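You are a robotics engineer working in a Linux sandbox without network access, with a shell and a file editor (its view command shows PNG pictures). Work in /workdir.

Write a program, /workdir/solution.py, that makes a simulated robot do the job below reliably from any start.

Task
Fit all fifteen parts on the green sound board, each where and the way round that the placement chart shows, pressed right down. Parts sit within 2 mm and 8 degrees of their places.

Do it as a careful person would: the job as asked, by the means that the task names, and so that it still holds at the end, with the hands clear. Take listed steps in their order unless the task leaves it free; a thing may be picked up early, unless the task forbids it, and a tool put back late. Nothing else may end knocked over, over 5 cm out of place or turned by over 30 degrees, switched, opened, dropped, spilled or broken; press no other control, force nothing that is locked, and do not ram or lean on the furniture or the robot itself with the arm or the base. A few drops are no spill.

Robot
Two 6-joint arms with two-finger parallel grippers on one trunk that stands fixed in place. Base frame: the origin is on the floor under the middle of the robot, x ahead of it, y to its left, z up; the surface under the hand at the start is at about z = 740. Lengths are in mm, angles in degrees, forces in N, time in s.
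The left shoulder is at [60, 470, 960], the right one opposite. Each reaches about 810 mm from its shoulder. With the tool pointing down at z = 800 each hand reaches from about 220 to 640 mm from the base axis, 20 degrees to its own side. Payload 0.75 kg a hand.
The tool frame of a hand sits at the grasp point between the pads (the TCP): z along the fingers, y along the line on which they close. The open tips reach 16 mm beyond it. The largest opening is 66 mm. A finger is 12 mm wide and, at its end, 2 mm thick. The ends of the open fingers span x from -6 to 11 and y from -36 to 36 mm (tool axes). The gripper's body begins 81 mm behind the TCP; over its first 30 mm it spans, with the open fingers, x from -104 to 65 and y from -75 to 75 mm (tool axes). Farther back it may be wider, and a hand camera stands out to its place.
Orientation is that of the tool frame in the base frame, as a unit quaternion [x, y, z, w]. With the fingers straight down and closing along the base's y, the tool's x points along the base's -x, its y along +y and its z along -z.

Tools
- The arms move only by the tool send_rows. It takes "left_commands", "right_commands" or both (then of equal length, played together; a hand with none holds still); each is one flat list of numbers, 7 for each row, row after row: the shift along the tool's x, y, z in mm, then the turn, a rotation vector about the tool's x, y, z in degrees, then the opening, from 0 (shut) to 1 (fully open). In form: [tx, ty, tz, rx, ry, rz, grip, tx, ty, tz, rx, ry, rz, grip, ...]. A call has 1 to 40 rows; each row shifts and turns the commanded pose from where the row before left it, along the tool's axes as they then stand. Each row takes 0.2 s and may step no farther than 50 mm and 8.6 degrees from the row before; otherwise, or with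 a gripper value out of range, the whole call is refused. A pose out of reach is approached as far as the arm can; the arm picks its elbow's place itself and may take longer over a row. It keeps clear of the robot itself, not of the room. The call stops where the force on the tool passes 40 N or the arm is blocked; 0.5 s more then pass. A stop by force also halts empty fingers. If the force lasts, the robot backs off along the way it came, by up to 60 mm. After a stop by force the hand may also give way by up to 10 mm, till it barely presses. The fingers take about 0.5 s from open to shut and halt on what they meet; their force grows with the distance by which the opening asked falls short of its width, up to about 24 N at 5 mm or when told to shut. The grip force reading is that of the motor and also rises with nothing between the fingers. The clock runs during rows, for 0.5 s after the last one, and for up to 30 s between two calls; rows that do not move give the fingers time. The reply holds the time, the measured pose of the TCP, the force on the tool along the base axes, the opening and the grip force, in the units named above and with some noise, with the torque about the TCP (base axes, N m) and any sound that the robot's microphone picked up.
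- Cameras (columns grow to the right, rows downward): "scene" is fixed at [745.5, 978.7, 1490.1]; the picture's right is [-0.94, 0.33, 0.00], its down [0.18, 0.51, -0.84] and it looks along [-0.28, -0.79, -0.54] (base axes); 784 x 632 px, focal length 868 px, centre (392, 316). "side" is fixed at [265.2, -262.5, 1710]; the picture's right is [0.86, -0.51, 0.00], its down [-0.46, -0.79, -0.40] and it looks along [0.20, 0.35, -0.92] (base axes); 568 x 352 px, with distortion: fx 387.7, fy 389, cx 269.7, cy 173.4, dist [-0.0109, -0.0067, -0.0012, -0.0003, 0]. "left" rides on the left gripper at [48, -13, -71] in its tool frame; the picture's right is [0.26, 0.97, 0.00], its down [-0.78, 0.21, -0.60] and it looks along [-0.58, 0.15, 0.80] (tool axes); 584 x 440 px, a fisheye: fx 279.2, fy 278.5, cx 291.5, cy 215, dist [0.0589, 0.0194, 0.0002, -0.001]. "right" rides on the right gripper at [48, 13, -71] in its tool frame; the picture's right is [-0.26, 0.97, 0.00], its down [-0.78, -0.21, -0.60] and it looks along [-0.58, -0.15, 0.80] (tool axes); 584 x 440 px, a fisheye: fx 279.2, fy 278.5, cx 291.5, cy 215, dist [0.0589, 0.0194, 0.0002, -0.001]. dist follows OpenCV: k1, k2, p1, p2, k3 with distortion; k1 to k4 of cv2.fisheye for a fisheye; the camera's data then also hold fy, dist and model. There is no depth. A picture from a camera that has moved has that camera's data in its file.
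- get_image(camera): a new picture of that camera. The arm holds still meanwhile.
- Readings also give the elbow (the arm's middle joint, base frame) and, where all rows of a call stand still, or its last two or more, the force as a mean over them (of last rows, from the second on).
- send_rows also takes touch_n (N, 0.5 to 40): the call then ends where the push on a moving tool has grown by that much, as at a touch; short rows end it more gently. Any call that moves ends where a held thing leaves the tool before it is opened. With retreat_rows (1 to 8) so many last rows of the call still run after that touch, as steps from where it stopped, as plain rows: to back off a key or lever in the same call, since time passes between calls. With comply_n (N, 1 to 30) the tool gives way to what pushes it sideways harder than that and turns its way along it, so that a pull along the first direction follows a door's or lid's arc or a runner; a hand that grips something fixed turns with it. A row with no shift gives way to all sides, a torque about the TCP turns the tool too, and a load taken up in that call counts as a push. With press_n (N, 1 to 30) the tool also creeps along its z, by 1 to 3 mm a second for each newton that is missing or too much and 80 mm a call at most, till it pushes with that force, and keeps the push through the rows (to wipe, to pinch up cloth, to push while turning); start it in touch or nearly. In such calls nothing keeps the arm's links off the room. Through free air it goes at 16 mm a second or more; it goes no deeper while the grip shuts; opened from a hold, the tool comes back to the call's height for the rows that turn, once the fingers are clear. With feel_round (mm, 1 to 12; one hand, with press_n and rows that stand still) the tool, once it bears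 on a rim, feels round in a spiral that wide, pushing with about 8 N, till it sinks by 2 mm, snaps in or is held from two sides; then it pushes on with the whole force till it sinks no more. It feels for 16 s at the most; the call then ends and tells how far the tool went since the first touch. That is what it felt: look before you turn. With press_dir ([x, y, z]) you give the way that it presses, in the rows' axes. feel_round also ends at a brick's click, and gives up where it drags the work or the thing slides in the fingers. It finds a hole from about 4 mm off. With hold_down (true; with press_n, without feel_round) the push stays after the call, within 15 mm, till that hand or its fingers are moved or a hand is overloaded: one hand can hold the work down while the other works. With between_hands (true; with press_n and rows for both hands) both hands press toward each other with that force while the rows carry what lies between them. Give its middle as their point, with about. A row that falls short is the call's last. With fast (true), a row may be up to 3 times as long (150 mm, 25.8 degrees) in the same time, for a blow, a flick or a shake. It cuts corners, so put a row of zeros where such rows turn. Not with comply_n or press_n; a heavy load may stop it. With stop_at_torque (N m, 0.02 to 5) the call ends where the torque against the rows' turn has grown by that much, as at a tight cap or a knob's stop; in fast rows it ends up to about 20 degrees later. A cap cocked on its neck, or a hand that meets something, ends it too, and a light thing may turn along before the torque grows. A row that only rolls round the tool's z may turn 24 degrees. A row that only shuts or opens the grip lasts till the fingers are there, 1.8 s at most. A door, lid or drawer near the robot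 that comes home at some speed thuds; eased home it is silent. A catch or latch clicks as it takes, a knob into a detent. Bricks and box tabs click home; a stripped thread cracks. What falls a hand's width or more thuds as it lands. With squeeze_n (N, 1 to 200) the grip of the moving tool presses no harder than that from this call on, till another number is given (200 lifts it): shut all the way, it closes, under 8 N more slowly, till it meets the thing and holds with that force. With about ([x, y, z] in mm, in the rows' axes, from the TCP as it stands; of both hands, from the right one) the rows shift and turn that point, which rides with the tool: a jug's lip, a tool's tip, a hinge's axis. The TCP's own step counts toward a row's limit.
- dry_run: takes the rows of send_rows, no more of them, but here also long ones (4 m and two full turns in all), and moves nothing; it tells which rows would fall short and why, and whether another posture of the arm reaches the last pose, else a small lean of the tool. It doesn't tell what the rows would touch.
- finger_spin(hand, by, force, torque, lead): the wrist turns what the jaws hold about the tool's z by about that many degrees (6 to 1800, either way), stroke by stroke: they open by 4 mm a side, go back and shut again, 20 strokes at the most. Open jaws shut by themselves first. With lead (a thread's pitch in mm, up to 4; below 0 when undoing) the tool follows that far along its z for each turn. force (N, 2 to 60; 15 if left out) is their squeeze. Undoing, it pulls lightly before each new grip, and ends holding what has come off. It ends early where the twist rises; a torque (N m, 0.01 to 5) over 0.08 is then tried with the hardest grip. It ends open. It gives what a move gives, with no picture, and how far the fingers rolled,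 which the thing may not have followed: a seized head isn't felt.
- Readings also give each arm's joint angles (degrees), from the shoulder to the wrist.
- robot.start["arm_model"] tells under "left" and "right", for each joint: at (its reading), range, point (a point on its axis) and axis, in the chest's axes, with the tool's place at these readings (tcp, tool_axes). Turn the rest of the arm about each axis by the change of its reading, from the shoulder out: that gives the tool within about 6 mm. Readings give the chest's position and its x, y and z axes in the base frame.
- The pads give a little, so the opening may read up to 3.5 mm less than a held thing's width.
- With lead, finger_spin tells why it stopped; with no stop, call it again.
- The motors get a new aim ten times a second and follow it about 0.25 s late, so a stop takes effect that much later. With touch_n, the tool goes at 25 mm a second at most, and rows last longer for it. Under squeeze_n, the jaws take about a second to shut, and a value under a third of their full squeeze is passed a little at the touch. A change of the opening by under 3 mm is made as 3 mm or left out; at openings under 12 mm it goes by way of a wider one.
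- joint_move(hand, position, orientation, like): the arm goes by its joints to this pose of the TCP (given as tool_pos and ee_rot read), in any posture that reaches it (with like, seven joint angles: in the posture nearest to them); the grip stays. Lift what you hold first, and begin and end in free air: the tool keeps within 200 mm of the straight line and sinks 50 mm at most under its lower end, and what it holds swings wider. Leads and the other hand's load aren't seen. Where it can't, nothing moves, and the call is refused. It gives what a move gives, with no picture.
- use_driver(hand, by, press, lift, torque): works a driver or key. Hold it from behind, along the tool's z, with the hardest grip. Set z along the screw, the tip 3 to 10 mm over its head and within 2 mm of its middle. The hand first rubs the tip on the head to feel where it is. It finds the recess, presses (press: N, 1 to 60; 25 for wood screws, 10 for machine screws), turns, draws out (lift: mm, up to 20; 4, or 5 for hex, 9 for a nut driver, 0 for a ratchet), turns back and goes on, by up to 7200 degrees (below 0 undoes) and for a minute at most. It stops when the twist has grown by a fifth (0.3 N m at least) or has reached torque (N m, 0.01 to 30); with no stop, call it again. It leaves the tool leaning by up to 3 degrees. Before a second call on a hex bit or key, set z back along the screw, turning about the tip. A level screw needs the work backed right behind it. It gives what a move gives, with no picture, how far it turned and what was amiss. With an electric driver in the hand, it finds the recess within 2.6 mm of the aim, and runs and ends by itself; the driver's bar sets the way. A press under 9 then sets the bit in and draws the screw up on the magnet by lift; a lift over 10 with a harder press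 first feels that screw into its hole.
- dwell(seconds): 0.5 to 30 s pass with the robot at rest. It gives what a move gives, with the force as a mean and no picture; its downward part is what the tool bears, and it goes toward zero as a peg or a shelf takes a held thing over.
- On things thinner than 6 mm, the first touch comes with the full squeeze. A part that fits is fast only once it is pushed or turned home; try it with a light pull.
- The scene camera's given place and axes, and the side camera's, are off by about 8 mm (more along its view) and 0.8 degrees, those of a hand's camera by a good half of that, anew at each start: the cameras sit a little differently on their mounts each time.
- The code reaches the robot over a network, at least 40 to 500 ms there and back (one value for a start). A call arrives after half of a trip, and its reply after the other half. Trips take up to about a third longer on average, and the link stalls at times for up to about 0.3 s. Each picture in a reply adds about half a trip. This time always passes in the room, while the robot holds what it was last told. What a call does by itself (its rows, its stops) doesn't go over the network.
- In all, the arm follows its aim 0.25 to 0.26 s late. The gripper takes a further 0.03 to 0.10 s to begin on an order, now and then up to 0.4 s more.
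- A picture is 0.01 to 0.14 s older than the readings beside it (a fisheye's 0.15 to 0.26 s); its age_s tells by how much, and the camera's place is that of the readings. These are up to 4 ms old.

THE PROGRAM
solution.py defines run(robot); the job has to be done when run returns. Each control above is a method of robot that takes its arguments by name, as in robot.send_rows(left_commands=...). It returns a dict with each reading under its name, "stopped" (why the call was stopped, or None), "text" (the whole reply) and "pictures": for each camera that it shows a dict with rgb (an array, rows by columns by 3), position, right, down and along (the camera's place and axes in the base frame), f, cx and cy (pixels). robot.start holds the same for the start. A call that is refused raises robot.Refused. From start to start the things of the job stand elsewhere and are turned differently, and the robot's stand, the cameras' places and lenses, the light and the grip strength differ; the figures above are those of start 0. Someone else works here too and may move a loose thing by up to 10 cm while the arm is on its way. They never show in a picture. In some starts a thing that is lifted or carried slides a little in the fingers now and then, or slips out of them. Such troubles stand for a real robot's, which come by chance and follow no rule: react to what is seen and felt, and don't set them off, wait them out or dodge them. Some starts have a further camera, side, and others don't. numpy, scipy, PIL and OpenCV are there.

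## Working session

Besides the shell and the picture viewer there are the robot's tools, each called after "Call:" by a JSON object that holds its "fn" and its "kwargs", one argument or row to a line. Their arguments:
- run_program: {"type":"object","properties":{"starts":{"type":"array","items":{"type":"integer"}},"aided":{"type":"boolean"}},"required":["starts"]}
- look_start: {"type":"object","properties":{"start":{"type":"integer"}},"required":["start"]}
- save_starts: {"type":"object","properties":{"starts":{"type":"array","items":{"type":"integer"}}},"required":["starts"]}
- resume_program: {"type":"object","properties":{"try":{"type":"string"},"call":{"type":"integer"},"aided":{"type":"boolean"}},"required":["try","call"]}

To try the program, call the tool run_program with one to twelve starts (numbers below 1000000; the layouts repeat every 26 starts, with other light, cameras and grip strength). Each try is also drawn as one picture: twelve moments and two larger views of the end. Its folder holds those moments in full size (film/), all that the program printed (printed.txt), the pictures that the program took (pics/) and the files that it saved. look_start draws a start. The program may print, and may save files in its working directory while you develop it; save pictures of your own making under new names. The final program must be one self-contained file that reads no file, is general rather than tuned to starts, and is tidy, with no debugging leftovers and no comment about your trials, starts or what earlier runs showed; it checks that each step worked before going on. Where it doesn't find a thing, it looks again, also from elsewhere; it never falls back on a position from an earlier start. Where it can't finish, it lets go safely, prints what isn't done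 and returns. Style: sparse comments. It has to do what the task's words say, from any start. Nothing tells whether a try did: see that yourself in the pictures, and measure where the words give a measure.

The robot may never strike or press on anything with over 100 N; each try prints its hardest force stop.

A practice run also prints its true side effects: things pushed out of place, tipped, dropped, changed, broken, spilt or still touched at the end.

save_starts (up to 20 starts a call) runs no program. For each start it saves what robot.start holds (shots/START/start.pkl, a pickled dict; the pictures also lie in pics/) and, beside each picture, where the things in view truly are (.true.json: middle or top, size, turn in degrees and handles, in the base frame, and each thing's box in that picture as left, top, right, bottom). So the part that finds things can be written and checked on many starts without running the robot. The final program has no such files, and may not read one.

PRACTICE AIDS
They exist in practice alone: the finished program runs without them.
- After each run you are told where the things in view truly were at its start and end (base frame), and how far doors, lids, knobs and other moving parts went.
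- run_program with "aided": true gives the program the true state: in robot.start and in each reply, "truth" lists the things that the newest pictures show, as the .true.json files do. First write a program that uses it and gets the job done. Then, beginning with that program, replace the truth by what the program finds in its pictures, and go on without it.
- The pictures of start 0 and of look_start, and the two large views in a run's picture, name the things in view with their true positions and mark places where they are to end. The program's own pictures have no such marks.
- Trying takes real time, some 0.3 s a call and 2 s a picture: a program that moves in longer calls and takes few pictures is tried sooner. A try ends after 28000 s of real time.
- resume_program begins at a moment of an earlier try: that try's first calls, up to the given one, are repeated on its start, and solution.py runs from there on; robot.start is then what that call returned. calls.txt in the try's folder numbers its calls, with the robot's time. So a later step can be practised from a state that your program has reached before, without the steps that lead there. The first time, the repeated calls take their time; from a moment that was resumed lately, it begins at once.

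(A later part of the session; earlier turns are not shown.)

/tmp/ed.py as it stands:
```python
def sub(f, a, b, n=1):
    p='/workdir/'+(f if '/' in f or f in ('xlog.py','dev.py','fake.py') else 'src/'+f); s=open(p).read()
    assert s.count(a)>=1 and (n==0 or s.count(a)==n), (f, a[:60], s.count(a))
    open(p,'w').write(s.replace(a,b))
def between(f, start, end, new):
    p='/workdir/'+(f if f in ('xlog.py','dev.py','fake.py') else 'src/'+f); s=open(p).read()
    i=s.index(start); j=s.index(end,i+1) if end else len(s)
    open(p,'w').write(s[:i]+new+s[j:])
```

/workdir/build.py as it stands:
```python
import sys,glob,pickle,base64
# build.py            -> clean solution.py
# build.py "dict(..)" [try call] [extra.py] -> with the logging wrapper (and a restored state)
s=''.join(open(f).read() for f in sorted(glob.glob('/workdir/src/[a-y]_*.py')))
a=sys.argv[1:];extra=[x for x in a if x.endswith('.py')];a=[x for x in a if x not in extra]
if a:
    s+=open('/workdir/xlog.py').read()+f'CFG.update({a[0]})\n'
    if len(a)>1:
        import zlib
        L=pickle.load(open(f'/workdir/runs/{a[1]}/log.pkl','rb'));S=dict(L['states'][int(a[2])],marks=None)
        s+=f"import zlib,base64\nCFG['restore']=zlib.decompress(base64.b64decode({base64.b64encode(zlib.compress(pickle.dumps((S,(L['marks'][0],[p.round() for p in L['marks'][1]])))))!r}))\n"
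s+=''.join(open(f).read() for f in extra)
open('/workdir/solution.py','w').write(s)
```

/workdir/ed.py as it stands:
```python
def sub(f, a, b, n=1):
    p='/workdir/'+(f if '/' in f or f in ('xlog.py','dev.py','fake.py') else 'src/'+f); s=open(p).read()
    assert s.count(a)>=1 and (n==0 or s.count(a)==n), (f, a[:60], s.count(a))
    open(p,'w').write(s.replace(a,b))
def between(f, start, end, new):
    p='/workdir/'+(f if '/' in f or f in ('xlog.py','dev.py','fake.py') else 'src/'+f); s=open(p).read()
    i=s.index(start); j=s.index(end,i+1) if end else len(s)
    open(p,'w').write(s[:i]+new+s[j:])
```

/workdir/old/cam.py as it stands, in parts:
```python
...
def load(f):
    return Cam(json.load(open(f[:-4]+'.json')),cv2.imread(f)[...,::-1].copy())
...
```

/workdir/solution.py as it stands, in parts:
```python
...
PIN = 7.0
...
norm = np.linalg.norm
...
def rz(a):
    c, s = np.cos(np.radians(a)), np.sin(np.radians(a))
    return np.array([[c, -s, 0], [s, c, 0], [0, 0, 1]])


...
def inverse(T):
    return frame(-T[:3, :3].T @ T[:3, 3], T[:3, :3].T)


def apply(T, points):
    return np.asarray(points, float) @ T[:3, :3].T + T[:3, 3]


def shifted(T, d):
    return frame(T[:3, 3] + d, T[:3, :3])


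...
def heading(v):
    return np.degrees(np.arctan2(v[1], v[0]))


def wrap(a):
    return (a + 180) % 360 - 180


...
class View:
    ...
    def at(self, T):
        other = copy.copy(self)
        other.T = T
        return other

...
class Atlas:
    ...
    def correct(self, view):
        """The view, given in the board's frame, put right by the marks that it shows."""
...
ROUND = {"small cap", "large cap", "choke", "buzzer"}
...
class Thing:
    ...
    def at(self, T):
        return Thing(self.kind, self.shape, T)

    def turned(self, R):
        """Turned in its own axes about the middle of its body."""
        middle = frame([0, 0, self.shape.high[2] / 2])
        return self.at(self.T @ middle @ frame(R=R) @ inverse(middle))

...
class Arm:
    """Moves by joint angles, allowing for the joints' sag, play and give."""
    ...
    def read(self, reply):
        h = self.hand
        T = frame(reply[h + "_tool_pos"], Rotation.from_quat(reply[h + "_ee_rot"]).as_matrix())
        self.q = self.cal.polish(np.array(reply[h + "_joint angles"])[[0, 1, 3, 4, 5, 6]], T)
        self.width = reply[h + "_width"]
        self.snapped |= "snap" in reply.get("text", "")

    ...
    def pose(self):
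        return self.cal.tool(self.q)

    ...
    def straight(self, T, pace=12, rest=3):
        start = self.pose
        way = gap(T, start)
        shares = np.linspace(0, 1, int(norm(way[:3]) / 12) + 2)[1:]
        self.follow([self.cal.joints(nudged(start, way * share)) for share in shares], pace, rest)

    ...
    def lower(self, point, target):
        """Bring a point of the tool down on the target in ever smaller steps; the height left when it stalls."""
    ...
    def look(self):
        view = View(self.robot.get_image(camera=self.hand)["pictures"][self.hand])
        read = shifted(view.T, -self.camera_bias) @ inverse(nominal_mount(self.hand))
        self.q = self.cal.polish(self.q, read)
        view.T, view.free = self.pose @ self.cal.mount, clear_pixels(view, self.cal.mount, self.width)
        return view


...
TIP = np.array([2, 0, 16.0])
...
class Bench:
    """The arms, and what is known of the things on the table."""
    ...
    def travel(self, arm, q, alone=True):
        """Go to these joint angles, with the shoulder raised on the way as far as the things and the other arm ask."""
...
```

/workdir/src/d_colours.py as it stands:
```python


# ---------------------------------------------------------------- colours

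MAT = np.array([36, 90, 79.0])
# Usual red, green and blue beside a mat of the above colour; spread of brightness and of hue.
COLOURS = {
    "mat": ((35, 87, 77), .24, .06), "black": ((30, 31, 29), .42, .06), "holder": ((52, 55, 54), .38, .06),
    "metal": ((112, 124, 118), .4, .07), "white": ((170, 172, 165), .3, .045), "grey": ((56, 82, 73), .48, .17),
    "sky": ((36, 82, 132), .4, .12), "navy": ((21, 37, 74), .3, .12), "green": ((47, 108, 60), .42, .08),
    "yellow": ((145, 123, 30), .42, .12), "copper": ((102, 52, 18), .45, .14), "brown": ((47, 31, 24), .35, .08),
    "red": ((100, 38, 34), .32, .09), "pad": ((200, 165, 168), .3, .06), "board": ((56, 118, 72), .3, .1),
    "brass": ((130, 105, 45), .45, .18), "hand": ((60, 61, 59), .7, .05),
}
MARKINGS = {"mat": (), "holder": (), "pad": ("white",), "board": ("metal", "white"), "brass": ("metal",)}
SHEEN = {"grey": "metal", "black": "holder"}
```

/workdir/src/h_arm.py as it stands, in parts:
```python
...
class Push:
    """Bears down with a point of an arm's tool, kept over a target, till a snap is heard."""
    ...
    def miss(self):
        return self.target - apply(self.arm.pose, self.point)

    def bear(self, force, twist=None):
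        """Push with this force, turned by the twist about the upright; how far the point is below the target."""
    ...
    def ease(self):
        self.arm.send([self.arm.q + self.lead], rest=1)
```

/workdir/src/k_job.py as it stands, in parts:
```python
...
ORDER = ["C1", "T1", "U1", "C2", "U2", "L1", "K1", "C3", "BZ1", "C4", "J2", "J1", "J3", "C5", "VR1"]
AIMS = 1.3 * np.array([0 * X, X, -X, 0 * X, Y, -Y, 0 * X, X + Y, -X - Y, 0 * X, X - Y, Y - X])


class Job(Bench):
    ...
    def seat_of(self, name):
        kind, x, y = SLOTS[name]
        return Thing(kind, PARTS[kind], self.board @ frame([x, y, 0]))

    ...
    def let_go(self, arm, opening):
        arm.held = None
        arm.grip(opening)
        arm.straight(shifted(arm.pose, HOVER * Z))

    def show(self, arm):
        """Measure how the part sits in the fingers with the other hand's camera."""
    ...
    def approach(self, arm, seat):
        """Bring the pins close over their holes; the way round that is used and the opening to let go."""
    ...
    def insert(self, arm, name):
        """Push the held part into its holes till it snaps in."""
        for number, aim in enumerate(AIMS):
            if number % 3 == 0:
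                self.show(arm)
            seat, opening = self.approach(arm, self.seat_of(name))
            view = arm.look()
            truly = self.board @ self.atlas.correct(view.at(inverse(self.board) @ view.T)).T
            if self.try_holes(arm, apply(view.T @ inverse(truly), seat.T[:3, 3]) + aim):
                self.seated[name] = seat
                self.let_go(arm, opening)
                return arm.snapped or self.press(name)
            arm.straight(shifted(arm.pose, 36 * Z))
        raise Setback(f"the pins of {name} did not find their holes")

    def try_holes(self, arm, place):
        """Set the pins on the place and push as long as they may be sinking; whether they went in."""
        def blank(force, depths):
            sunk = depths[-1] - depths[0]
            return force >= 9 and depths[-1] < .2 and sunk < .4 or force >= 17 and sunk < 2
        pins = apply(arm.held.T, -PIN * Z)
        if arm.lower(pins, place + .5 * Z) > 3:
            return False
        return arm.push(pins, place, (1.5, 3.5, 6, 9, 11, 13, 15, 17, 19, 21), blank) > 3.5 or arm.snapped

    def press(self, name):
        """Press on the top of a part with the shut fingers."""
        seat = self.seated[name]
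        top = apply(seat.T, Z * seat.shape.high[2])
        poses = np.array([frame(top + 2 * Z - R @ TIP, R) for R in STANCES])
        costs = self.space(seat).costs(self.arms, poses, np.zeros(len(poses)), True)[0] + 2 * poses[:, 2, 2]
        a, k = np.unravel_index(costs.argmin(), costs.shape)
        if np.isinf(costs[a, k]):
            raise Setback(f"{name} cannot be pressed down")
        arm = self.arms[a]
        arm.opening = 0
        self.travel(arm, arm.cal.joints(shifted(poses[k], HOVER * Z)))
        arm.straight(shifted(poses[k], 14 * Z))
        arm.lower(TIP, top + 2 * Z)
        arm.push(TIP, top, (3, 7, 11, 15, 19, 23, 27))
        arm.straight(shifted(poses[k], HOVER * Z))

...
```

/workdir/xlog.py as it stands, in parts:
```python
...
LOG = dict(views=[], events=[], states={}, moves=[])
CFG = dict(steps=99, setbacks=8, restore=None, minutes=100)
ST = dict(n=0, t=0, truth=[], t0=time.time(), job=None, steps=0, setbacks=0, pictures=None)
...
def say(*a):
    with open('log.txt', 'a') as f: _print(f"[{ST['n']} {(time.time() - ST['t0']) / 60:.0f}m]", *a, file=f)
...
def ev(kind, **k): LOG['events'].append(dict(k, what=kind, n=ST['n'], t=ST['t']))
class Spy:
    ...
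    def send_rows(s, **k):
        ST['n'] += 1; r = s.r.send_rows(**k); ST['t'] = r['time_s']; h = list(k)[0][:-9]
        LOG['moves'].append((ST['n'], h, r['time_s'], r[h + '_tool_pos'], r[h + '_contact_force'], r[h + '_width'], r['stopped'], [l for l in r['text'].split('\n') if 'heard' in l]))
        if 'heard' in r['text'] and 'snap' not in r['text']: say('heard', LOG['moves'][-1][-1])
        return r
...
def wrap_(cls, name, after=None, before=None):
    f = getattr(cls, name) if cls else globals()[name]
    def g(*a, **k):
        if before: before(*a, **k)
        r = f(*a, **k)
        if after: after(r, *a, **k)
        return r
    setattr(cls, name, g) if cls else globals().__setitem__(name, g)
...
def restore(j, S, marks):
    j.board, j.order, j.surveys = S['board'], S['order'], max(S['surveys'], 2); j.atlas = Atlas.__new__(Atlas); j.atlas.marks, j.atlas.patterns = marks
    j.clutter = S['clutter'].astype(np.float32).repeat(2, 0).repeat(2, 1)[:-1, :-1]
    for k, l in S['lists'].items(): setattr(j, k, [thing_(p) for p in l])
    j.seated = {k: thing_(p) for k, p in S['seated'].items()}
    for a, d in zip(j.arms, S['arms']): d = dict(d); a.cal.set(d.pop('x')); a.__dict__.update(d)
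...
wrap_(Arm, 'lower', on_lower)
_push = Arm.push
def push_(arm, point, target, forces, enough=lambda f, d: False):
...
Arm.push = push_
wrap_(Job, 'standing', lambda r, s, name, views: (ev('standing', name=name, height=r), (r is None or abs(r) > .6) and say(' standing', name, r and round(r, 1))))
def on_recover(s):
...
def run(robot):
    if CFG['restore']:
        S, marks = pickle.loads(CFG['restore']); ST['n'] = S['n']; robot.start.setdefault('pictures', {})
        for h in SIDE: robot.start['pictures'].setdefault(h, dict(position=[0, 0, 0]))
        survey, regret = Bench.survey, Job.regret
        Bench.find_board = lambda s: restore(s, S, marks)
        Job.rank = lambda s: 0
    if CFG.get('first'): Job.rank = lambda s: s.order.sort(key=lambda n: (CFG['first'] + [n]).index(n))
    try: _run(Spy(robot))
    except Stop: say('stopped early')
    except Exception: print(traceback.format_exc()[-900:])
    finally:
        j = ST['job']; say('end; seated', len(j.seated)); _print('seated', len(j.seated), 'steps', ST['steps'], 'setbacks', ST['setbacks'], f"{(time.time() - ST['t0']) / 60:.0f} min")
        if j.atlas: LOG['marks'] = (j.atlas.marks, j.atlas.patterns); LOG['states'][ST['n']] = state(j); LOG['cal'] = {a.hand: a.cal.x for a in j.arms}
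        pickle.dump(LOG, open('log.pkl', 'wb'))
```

```bash
cd /workdir && export OMP_NUM_THREADS=1 && python - <<'EOF'
exec(open('/workdir/ed.py').read())
sub('src/d_colours.py','''"brass": ((130, 105, 45), .45, .18), "hand": ((60, 61, 59), .7, .05),''','''"brass": ((130, 105, 45), .45, .18), "hand": ((60, 61, 59), .7, .05), "lilac": ((100, 113, 152), .3, .09),''')
sub('src/d_colours.py','''"black": "holder"}''','''"black": "holder", "navy": "lilac"}''')
between('src/k_job.py','    def try_holes(self','    def press(self','''    def try_holes(self, arm, place):
        """Set the pins on the place and push, twisting to and fro where they stick; how deep they got."""
        pins, arm.snapped = apply(arm.held.T, -PIN * Z), False
        if arm.lower(pins, place + .5 * Z) > 3:
            return 0
        push = Push(arm, pins, place)
        first, *_, depth = [push.bear(force) for force in (1.5, 3.5, 6, 9)]
        if depth > min(first + .4, .2):
            depth = [push.bear(force) for force in (11, 13)][-1]
            middle, twists = 0, list(WIDE_TWISTS if arm.held.kind in ROUND else FINE_TWISTS)
            while twists and depth < PIN + 2 and not arm.snapped:
                if push.bear(13, middle + twists.pop(0)) > depth + .7:
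                    middle, depth, twists = push.twist, push.miss[2], [0, *FINE_TWISTS]
            depth = [push.bear(force, middle) for force in (13, 15, 17)][-1]
        push.ease()
        return depth

''')
sub('src/k_job.py','''X - Y, Y - X])
''','''X - Y, Y - X])
FINE_TWISTS, WIDE_TWISTS = (1.2, -1.2, 2.4, -2.4), (2, 4, -2, -4, 6, 8, 10, 12, -6, -8, -10, -12)
''')
sub('src/k_job.py','''        arm.push(TIP, top, (3, 7, 11, 15, 19, 23, 27))
''','''        push = Push(arm, TIP, top)
        for force in (3, 7, 11, 15, 19):
            push.bear(force)
        push.ease()
''')
sub('src/k_job.py','''seat.T[:3, 3]) + aim):
''','''seat.T[:3, 3]) + aim) > 3.5 or arm.snapped:
''')
between('xlog.py','_push = Arm.push',"wrap_(Job, 'standing'",'''_bear = Push.bear
def bear_(p, force, twist=None):
    was = p.arm.snapped; r = _bear(p, force, twist)
    if not was: p.__dict__.setdefault('out', []).append((force, p.twist, *-p.miss, p.arm.width))
    return r
Push.bear = bear_
def on_ease(r, p):
    out = getattr(p, 'out', []); ev('push', out=out, snapped=p.arm.snapped); t = [0] + [o[1] for o in out]
    say(' push', 'SNAP' if p.arm.snapped else 'no', ' '.join((f'({o[1]:g})' if o[1] != a else '') + f'{-o[4]:.1f}' for o, a in zip(out, t)), 'F', out and out[-1][0], 'xy', out and np.round(out[-1][2:4], 1), f'q2 {p.arm.q[1]:.0f}')
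wrap_(Push, 'ease', on_ease)
''')
sub('xlog.py','''        if 'heard' in r['text'] and''','''        if 'short' in r['text']: say('short', [l for l in r['text'].split('\\n') if 'short' in l])
        if 'heard' in r['text'] and''')
EOF
cat > mkx.py <<'EOF'
# mkx.py OUT.py RUN... : stores the first logged state of each run, keyed by the scene camera
import pickle,zlib,base64,json,sys,numpy as np
D={}
for run in sys.argv[2:]:
    L=pickle.load(open(f'/workdir/runs/{run}/log.pkl','rb'));S=dict(list(L['states'].values())[0],marks=None)
    D[int(run.split('start')[1])]=(json.load(open(f'/workdir/runs/{run}/pics/000_scene.json'))['position'],S,(L['marks'][0],[p.round().astype(np.float32) for p in L['marks'][1]]))
open(sys.argv[1],'w').write(f'''
import zlib,base64
STORED=pickle.loads(zlib.decompress(base64.b64decode({base64.b64encode(zlib.compress(pickle.dumps(D)))!r})))
def quick_board(s):
    here=s.fixed_views[0].T[:3,3] if 0 else np.array(s.arms[0].robot.start['pictures']['scene']['position'])
    k=min(STORED,key=lambda k:norm(here-STORED[k][0]));_,S,marks=STORED[k];ST['start']=k
    for arm in s.arms: s.travel(arm,arm.REST,False)
    restore(s,dict(S,arms=[dict(x=a['x']) for a in S['arms']]),marks)
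    if k in CFG.get('firsts',{{}}): s.order.sort(key=lambda n:(CFG['firsts'][k]+[n]).index(n))
Bench.find_board=quick_board
Job.rank=lambda s:0
''')
EOF
python mkx.py stored.py 033_start{35,36,38,44,46,32,28}; ls -la stored.py
cat > x11.py <<'EOF'

TRUE={'buzzer':'buzzer','choke':'choke coil','small cap':'small capacitor','large cap':'large capacitor','amplifier':'amplifier module','transformer':'audio transformer'}
def truth_of(s,arm,kind,at):
    ts=[t for t in ST['truth'] if t['name']==TRUE[kind]];b=np.array({35:(572,-120),46:(522,-120),32:(522,-120)}.get(ST['start'],(522,-20))+(754,))
    if not ts: return None
    t=min(ts,key=lambda t:norm(np.array(t['centre'])-b-at));return np.array(t['centre'])-b,t['tilt'],wrap(2*(t['yaw']+90))/2
def insert(s,arm,name):
    errors=[4,0,-7,2,-3,10,0,-2] if arm.held.kind in ROUND else [2,0,-2,1,-3,0]
    for i,e in enumerate(errors):
        if i==0 or redo: s.show(arm)
        seat,opening=s.approach(arm,s.seat_of(name))
        for _ in range(2):
            view=arm.look();truly=s.board@s.atlas.correct(view.at(inverse(s.board)@view.T)).T
            part=arm.held.at(inverse(s.board)@truly@inverse(view.T)@arm.pose@arm.held.T);t=truth_of(s,arm,seat.kind,part.centre)
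            if _ or not t: break
            arm.held=arm.held.turned(rz(t[2]-wrap(2*heading(part.T[:3,0]))/2-e));s.approach(arm,s.seat_of(name)) if 0 else arm.straight(shifted(seat.T@inverse(arm.held.T),(PIN+9)*Z),rest=4)
        say('TRIAL',name,arm.hand,f'az {heading(arm.pose[:3,2]):.0f} yaw',t and t[2],'tilt',t and t[1],'err',t and t[0]-part.centre)
        fix=np.clip((t[0]-part.centre)*[1,1,0],-2,2)*.6 if t else 0
        depth=s.try_holes(arm,apply(view.T@inverse(truly),seat.T[:3,3])-fix);snapped=arm.snapped
        arm.look();t=truth_of(s,arm,seat.kind,inverse(s.board)[:3]@np.r_[seat.centre,1]);nominal=apply(inverse(s.board),seat.centre)
        say('   after',t and (t[0]-nominal,t[1:]))
        before=arm.pose;f=[]
        if i==len(errors)-1 and snapped: break
        for h in (8,16,24,36): arm.straight(shifted(arm.pose,(8 if h<30 else 12)*Z));f.append((round((arm.pose-before)[2,3]),round(LOG['moves'][-1][4][2])))
        arm.look();t=truth_of(s,arm,seat.kind,nominal)
        say('   pulled',f,'w',arm.width,t and (t[0]-nominal,t[1:]))
        if arm.width<3 or t and t[0][2]-nominal[2]<8: s.seated[name]=seat;s.let_go(arm,opening);return
        redo=depth>7.5 or t and t[1]>3
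    s.seated[name]=seat;s.let_go(arm,opening);ST['done']=1
    raise Stop
Job.insert=insert
EOF
python build.py "dict(steps=5,setbacks=2,verbose=0,minutes=14,firsts={35:['BZ1','C3'],36:['L1','C3'],38:['L1','BZ1'],44:['C3','C4'],46:['C4','L1'],32:['U1','L1'],28:['BZ1','C3']})" stored.py x11.py && python -c "
import ast;ast.parse(open('solution.py').read())"
```

```text
-rw-r--r-- 1 agent agent 1347966 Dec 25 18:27 stored.py
```

Call:
{"fn": "run_program", "kwargs": {
  "starts": [35,36,38,44,46,28,32],
  "aided": true
}}

```text
start 35: the program ran to its end; ended at 143 s after 54 calls; force stops 0; side effects: sb bz1 is still touched; picture: runs/035_start35/film.png
truly, at the start (base frame, mm): buzzer middle [485.0, 136.0, 749.0], turned 47.0 degrees; power jack middle [727.0, -270.0, 745.0], turned 6.0 degrees; relay middle [377.0, 10.0, 748.0], turned 45.0 degrees; terminal block middle [537.0, 161.0, 746.0], turned 140.0 degrees; terminal block middle [451.0, -216.0, 746.0], turned 81.0 degrees; film capacitor middle [440.0, -26.0, 744.0], turned 100.0 degrees; choke coil middle [570.0, -444.0, 747.0], turned -26.0 degrees; volume control middle [578.0, 0.0, 748.0], turned 147.0 degrees; audio transformer middle [633.0, -423.0, 749.0], turned -97.0 degrees; small capacitor middle [587.0, -240.0, 746.0], turned 95.0 degrees; small capacitor middle [417.0, -344.0, 746.0], turned -62.0 degrees; voice module middle [638.0, -335.0, 762.0], turned -90.0 degrees; large capacitor middle [434.0, -166.0, 749.0], turned -9.0 degrees; large capacitor middle [695.0, -385.0, 749.0], turned -84.0 degrees; amplifier module middle [385.0, -66.0, 747.0], turned 30.0 degrees; white parts tray middle [572.0, -310.0, 746.0], turned -90.0 degrees
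truly, at the end (base frame, mm): buzzer middle [567.0, -155.0, 764.0], turned 94.0 degrees; power jack middle [727.0, -270.0, 745.0], turned 6.0 degrees; relay middle [377.0, 10.0, 748.0], turned 45.0 degrees; terminal block middle [537.0, 161.0, 746.0], turned 140.0 degrees; terminal block middle [451.0, -216.0, 746.0], turned 81.0 degrees; film capacitor middle [440.0, -26.0, 744.0], turned 100.0 degrees; choke coil middle [570.0, -444.0, 747.0], turned -26.0 degrees; volume control middle [578.0, 0.0, 748.0], turned 147.0 degrees; audio transformer middle [633.0, -423.0, 749.0], turned -97.0 degrees; small capacitor middle [587.0, -240.0, 746.0], turned 95.0 degrees; small capacitor middle [417.0, -344.0, 746.0], turned -62.0 degrees; voice module middle [638.0, -335.0, 762.0], turned -90.0 degrees; large capacitor middle [434.0, -166.0, 749.0], turned -9.0 degrees; large capacitor middle [695.0, -385.0, 749.0], turned -84.0 degrees; amplifier module middle [385.0, -66.0, 747.0], turned 30.0 degrees; white parts tray middle [572.0, -310.0, 746.0], turned -90.0 degrees
seated 0 steps 2 setbacks 0 2 min

start 36: the program ran to its end; ended at 74 s after 32 calls; force stops 0; side effects: sb l1 is still touched; picture: runs/035_start36/film.png
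truly, at the start (base frame, mm): buzzer middle [393.0, -17.0, 749.0], turned 73.0 degrees; power jack middle [593.0, -150.0, 745.0], turned -88.0 degrees; relay middle [356.0, 280.0, 748.0], turned 145.0 degrees; terminal block middle [644.0, 223.0, 749.0], turned 179.0 degrees; terminal block middle [658.0, -118.0, 746.0], turned -113.0 degrees; film capacitor middle [294.0, -272.0, 744.0], turned 32.0 degrees; choke coil middle [303.0, -150.0, 747.0], turned 175.0 degrees; volume control middle [461.0, 267.0, 747.0], turned -176.0 degrees; audio transformer middle [671.0, -307.0, 749.0], turned -86.0 degrees; small capacitor middle [427.0, 151.0, 746.0], turned -59.0 degrees; small capacitor middle [344.0, -72.0, 746.0], turned -122.0 degrees; voice module middle [592.0, -253.0, 762.0], turned -91.0 degrees; large capacitor middle [337.0, 42.0, 749.0], turned -66.0 degrees; large capacitor middle [625.0, 40.0, 749.0], turned -38.0 degrees; amplifier module middle [621.0, -46.0, 747.0], turned -45.0 degrees; white parts tray middle [527.0, -227.0, 746.0], turned -91.0 degrees
truly, at the end (base frame, mm): buzzer middle [393.0, -17.0, 749.0], turned 73.0 degrees; power jack middle [593.0, -150.0, 745.0], turned -88.0 degrees; relay middle [356.0, 280.0, 748.0], turned 145.0 degrees; terminal block middle [644.0, 223.0, 749.0], turned 179.0 degrees; terminal block middle [658.0, -118.0, 746.0], turned -113.0 degrees; film capacitor middle [294.0, -272.0, 744.0], turned 32.0 degrees; choke coil middle [518.0, 14.0, 766.0], turned -86.0 degrees; volume control middle [461.0, 267.0, 747.0], turned -176.0 degrees; audio transformer middle [671.0, -307.0, 749.0], turned -86.0 degrees; small capacitor middle [427.0, 151.0, 746.0], turned -59.0 degrees; small capacitor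 middle [344.0, -72.0, 746.0], turned -122.0 degrees; voice module middle [592.0, -253.0, 762.0], turned -91.0 degrees; large capacitor middle [337.0, 42.0, 749.0], turned -66.0 degrees; large capacitor middle [625.0, 40.0, 749.0], turned -38.0 degrees; amplifier module middle [621.0, -46.0, 747.0], turned -45.0 degrees; pink parts tray middle [554.0, 164.0, 746.0], turned -90.0 degrees
seated 0 steps 1 setbacks 0 2 min

start 38: the program ran to its end; ended at 156 s after 64 calls; force stops 0; side effects: sb l1 is still touched; picture: runs/035_start38/film.png
truly, at the start (base frame, mm): buzzer middle [579.0, 270.0, 749.0], turned -122.0 degrees; power jack middle [387.0, -6.0, 745.0], turned 90.0 degrees; relay middle [521.0, 301.0, 748.0], turned -137.0 degrees; terminal block middle [642.0, 185.0, 746.0], turned -6.0 degrees; terminal block middle [639.0, 282.0, 746.0], turned 114.0 degrees; film capacitor middle [548.0, -317.0, 744.0], turned 157.0 degrees; choke coil middle [404.0, -241.0, 747.0], turned 15.0 degrees; volume control middle [459.0, 294.0, 747.0], turned -146.0 degrees; audio transformer middle [383.0, -105.0, 749.0], turned -175.0 degrees; small capacitor middle [403.0, 108.0, 746.0], turned -45.0 degrees; small capacitor middle [432.0, 56.0, 746.0], turned 71.0 degrees; voice module middle [597.0, -226.0, 762.0], turned -88.0 degrees; large capacitor middle [637.0, 92.0, 749.0], turned -5.0 degrees; large capacitor middle [647.0, -322.0, 749.0], turned -123.0 degrees; amplifier module middle [617.0, 10.0, 748.0], turned 140.0 degrees; minus key middle [456.0, 400.0, 755.0], turned -109.0 degrees
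truly, at the end (base frame, mm): buzzer middle [579.0, 270.0, 749.0], turned -122.0 degrees; power jack middle [387.0, -6.0, 745.0], turned 90.0 degrees; relay middle [521.0, 301.0, 748.0], turned -137.0 degrees; terminal block middle [642.0, 185.0, 746.0], turned -6.0 degrees; terminal block middle [639.0, 282.0, 746.0], turned 114.0 degrees; film capacitor middle [548.0, -317.0, 744.0], turned 157.0 degrees; choke coil middle [518.0, 12.0, 766.0], turned 94.0 degrees; volume control middle [459.0, 294.0, 747.0], turned -146.0 degrees; audio transformer middle [383.0, -105.0, 749.0], turned -175.0 degrees; small capacitor middle [403.0, 108.0, 746.0], turned -45.0 degrees; small capacitor middle [432.0, 56.0, 746.0], turned 71.0 degrees; voice module middle [597.0, -226.0, 762.0], turned -88.0 degrees; large capacitor middle [637.0, 92.0, 749.0], turned -5.0 degrees; large capacitor middle [647.0, -322.0, 749.0], turned -123.0 degrees; amplifier module middle [617.0, 10.0, 748.0], turned 140.0 degrees; pink parts tray middle [522.0, 170.0, 746.0], turned -90.0 degrees
seated 0 steps 2 setbacks 0 3 min

start 44: the program ran to its end; ended at 134 s after 54 calls; force stops 0; side effects: sb c3 is still touched; picture: runs/035_start44/film.png
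truly, at the start (base frame, mm): buzzer middle [365.0, 11.0, 749.0], turned -167.0 degrees; power jack middle [403.0, -60.0, 745.0], turned 66.0 degrees; relay middle [576.0, 275.0, 748.0], turned -30.0 degrees; terminal block middle [438.0, 303.0, 746.0], turned 62.0 degrees; terminal block middle [384.0, 169.0, 746.0], turned 64.0 degrees; film capacitor middle [587.0, -139.0, 744.0], turned -166.0 degrees; choke coil middle [706.0, -225.0, 747.0], turned -120.0 degrees; volume control middle [262.0, 157.0, 747.0], turned -92.0 degrees; audio transformer middle [647.0, -311.0, 749.0], turned 125.0 degrees; small capacitor middle [395.0, -106.0, 746.0], turned -180.0 degrees; small capacitor middle [472.0, -135.0, 746.0], turned 4.0 degrees; voice module middle [588.0, -235.0, 762.0], turned -90.0 degrees; large capacitor middle [614.0, -57.0, 749.0], turned 0.0 degrees; large capacitor middle [307.0, -41.0, 749.0], turned -77.0 degrees; amplifier module middle [507.0, -319.0, 747.0], turned -44.0 degrees; white parts tray middle [522.0, -210.0, 746.0], turned -90.0 degrees
truly, at the end (base frame, mm): buzzer middle [365.0, 11.0, 749.0], turned -167.0 degrees; power jack middle [403.0, -60.0, 745.0], turned 66.0 degrees; relay middle [576.0, 275.0, 748.0], turned -30.0 degrees; terminal block middle [438.0, 303.0, 746.0], turned 62.0 degrees; terminal block middle [384.0, 169.0, 746.0], turned 64.0 degrees; film capacitor middle [587.0, -139.0, 744.0], turned -166.0 degrees; choke coil middle [706.0, -225.0, 747.0], turned -120.0 degrees; volume control middle [262.0, 157.0, 747.0], turned -92.0 degrees; audio transformer middle [647.0, -311.0, 749.0], turned 125.0 degrees; small capacitor middle [518.0, -18.0, 768.0], turned -85.0 degrees; small capacitor middle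 [472.0, -135.0, 746.0], turned 4.0 degrees; voice module middle [588.0, -235.0, 762.0], turned -90.0 degrees; large capacitor middle [614.0, -57.0, 749.0], turned 0.0 degrees; large capacitor middle [307.0, -41.0, 749.0], turned -77.0 degrees; amplifier module middle [507.0, -319.0, 747.0], turned -44.0 degrees; white parts tray middle [522.0, -210.0, 746.0], turned -90.0 degrees
seated 0 steps 2 setbacks 0 3 min

start 46: the program ran to its end; ended at 193 s after 84 calls; force stops 0; side effects: sb c3 is still touched; picture: runs/035_start46/film.png
truly, at the start (base frame, mm): buzzer middle [640.0, -119.0, 749.0], turned -121.0 degrees; power jack middle [644.0, -290.0, 745.0], turned -19.0 degrees; relay middle [351.0, -96.0, 748.0], turned -155.0 degrees; terminal block middle [494.0, 166.0, 746.0], turned 102.0 degrees; terminal block middle [283.0, -17.0, 746.0], turned -116.0 degrees; film capacitor middle [423.0, -215.0, 744.0], turned -21.0 degrees; choke coil middle [531.0, -241.0, 747.0], turned -41.0 degrees; volume control middle [367.0, -159.0, 747.0], turned 157.0 degrees; audio transformer middle [503.0, -427.0, 749.0], turned -22.0 degrees; small capacitor middle [372.0, 128.0, 746.0], turned -76.0 degrees; small capacitor middle [651.0, -81.0, 746.0], turned 168.0 degrees; voice module middle [588.0, -335.0, 762.0], turned -90.0 degrees; large capacitor middle [376.0, -22.0, 749.0], turned 60.0 degrees; large capacitor middle [658.0, -183.0, 749.0], turned -111.0 degrees; amplifier module middle [346.0, -241.0, 747.0], turned -111.0 degrees; minus key middle [456.0, 300.0, 755.0], turned -109.0 degrees
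truly, at the end (base frame, mm): buzzer middle [640.0, -119.0, 749.0], turned -121.0 degrees; power jack middle [644.0, -290.0, 745.0], turned -19.0 degrees; relay middle [351.0, -96.0, 748.0], turned -155.0 degrees; terminal block middle [494.0, 166.0, 746.0], turned 102.0 degrees; terminal block middle [277.0, -11.0, 746.0], turned -120.0 degrees; film capacitor middle [423.0, -215.0, 744.0], turned -21.0 degrees; choke coil middle [531.0, -241.0, 747.0], turned -41.0 degrees; volume control middle [367.0, -159.0, 747.0], turned 157.0 degrees; audio transformer middle [503.0, -427.0, 749.0], turned -22.0 degrees; small capacitor middle [518.0, -187.0, 768.0], turned -86.0 degrees; small capacitor middle [651.0, -81.0, 746.0], turned 168.0 degrees; voice module middle [588.0, -335.0, 762.0], turned -90.0 degrees; large capacitor middle [376.0, -22.0, 749.0], turned 60.0 degrees; large capacitor middle [658.0, -183.0, 749.0], turned -111.0 degrees; amplifier module middle [346.0, -241.0, 747.0], turned -111.0 degrees; white parts tray middle [522.0, -310.0, 746.0], turned -90.0 degrees
seated 0 steps 3 setbacks 0 4 min

start 28: the program ran to its end; ended at 299 s after 94 calls; force stops 0; side effects: sb bz1 is still touched; picture: runs/035_start28/film.png
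truly, at the start (base frame, mm): buzzer middle [429.0, -76.0, 748.0], turned 91.0 degrees; power jack middle [321.0, -40.0, 745.0], turned -138.0 degrees; relay middle [383.0, 216.0, 748.0], turned -83.0 degrees; terminal block middle [617.0, 286.0, 746.0], turned -168.0 degrees; terminal block middle [567.0, 314.0, 746.0], turned 68.0 degrees; film capacitor middle [340.0, -1.0, 744.0], turned 81.0 degrees; choke coil middle [621.0, -319.0, 747.0], turned 157.0 degrees; volume control middle [519.0, 256.0, 747.0], turned 25.0 degrees; audio transformer middle [499.0, -336.0, 749.0], turned 144.0 degrees; small capacitor middle [580.0, 108.0, 746.0], turned -179.0 degrees; small capacitor middle [639.0, 66.0, 746.0], turned 62.0 degrees; voice module middle [639.0, -218.0, 762.0], turned -90.0 degrees; large capacitor middle [436.0, 306.0, 749.0], turned -62.0 degrees; large capacitor middle [302.0, -204.0, 749.0], turned -30.0 degrees; amplifier module middle [424.0, -154.0, 747.0], turned 31.0 degrees; pink parts tray middle [522.0, 170.0, 746.0], turned -90.0 degrees
truly, at the end (base frame, mm): buzzer middle [519.0, -53.0, 763.0], turned -88.0 degrees; power jack middle [321.0, -40.0, 745.0], turned -138.0 degrees; relay middle [383.0, 216.0, 748.0], turned -83.0 degrees; terminal block middle [617.0, 286.0, 746.0], turned -168.0 degrees; terminal block middle [567.0, 314.0, 746.0], turned 68.0 degrees; film capacitor middle [340.0, -3.0, 744.0], turned 80.0 degrees; choke coil middle [621.0, -319.0, 747.0], turned 157.0 degrees; volume control middle [519.0, 256.0, 747.0], turned 25.0 degrees; audio transformer middle [499.0, -336.0, 749.0], turned 144.0 degrees; small capacitor middle [580.0, 108.0, 746.0], turned -179.0 degrees; small capacitor middle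 [639.0, 66.0, 746.0], turned 62.0 degrees; voice module middle [639.0, -218.0, 762.0], turned -90.0 degrees; large capacitor middle [436.0, 306.0, 749.0], turned -62.0 degrees; large capacitor middle [302.0, -204.0, 749.0], turned -30.0 degrees; amplifier module middle [424.0, -154.0, 747.0], turned 31.0 degrees; white parts tray middle [573.0, -193.0, 746.0], turned -90.0 degrees
seated 0 steps 3 setbacks 1 6 min

start 32: the program ran to its end; ended at 291 s after 114 calls; force stops 0; side effects: sb u1 is still touched; picture: runs/035_start32/film.png
truly, at the start (base frame, mm): buzzer middle [343.0, 9.0, 749.0], turned -16.0 degrees; power jack middle [335.0, -205.0, 745.0], turned 176.0 degrees; relay middle [384.0, -32.0, 748.0], turned 169.0 degrees; terminal block middle [627.0, -110.0, 746.0], turned 140.0 degrees; terminal block middle [329.0, -29.0, 746.0], turned 5.0 degrees; film capacitor middle [457.0, -421.0, 744.0], turned 144.0 degrees; choke coil middle [599.0, -417.0, 747.0], turned 23.0 degrees; volume control middle [617.0, -212.0, 747.0], turned -169.0 degrees; audio transformer middle [393.0, -251.0, 749.0], turned -103.0 degrees; small capacitor middle [435.0, -111.0, 746.0], turned -72.0 degrees; small capacitor middle [314.0, -164.0, 746.0], turned -3.0 degrees; voice module middle [588.0, -335.0, 762.0], turned -90.0 degrees; large capacitor middle [551.0, 181.0, 749.0], turned -123.0 degrees; large capacitor middle [551.0, -415.0, 749.0], turned -94.0 degrees; amplifier module middle [392.0, -155.0, 747.0], turned 24.0 degrees; white parts tray middle [522.0, -310.0, 746.0], turned -90.0 degrees
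truly, at the end (base frame, mm): buzzer middle [343.0, 9.0, 749.0], turned -16.0 degrees; power jack middle [335.0, -205.0, 745.0], turned 176.0 degrees; relay middle [384.0, -32.0, 748.0], turned 169.0 degrees; terminal block middle [627.0, -110.0, 746.0], turned 140.0 degrees; terminal block middle [329.0, -29.0, 746.0], turned 5.0 degrees; film capacitor middle [457.0, -421.0, 744.0], turned 144.0 degrees; choke coil middle [599.0, -417.0, 747.0], turned 23.0 degrees; volume control middle [617.0, -212.0, 747.0], turned -169.0 degrees; audio transformer middle [393.0, -251.0, 749.0], turned -103.0 degrees; small capacitor middle [435.0, -111.0, 746.0], turned -72.0 degrees; small capacitor middle [314.0, -164.0, 746.0], turned -3.0 degrees; voice module middle [588.0, -335.0, 762.0], turned -90.0 degrees; large capacitor middle [551.0, 181.0, 749.0], turned -123.0 degrees; large capacitor middle [551.0, -415.0, 749.0], turned -94.0 degrees; amplifier module middle [562.0, -48.0, 772.0], turned -89.0 degrees; pink parts tray middle [522.0, 70.0, 746.0], turned -90.0 degrees
seated 0 steps 3 setbacks 2 6 min
```

```bash
cd /workdir; ls runs | tail -10; tail -30 runs/035_start36/log.txt; wc -l src/*.py
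```

```text
033_start44
033_start46
034_start28
035_start28
035_start32
035_start35
035_start36
035_start38
035_start44
035_start46
[2 0m] L1 FIT right cost 2.0 lean 40 open 18 at [-219. -130.   -7.] tilt 90 roll 99 yaw -4
[23 1m] TRIAL L1 right az 81 yaw 4.0 tilt 0 err [ 0.2  0.9 -0.3]
[32 2m] !! rry_out(*choice)
    ~~~~~~~~~~~~~~^^^^^^^^^
  File "solution.py", line 1968, in g
    r = f(*a, **k)
  File "solution.py", line 1869, in carry_out
    self.insert(arm, name)
    ~~~~~~~~~~~^^^^^^^^^^^
  File "solution.py", line 2076, in insert
    depth=s.try_holes(arm,apply(view.T@inverse(truly),seat.T[:3,3])-fix);snapped=arm.snapped
  File "solution.py", line 1799, in try_holes
    first, *_, depth = [push.bear(force) for force in (1.5, 3.5, 6, 9)]
                        ~~~~~~~~~^^^^^^^
  File "solution.py", line 2017, in bear_
    was = p.arm.snapped; r = _bear(p, force, twist)
                             ~~~~~^^^^^^^^^^^^^^^^^
  File "solution.py", line 1178, in bear
    arm.send(np.minimum(list(aims[1:] + play) * way.any() + [aims[-1]], HIGH + 1), rest=2)
                        ~~~~~~~~~~~~~~~~~~~~~~^~~~~~~~~~~
TypeError: can't multiply sequence by non-int of type 'numpy.bool'

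[32 2m] end; seated 0
  228 src/a_geom.py
  146 src/b_board.py
   56 src/c_calib.py
   16 src/d_colours.py
  117 src/e_shapes.py
  182 src/f_sight.py
  277 src/g_bench.py
  161 src/h_arm.py
  214 src/i_plan.py
  215 src/j_look.py
  326 src/k_job.py
 1938 total
```

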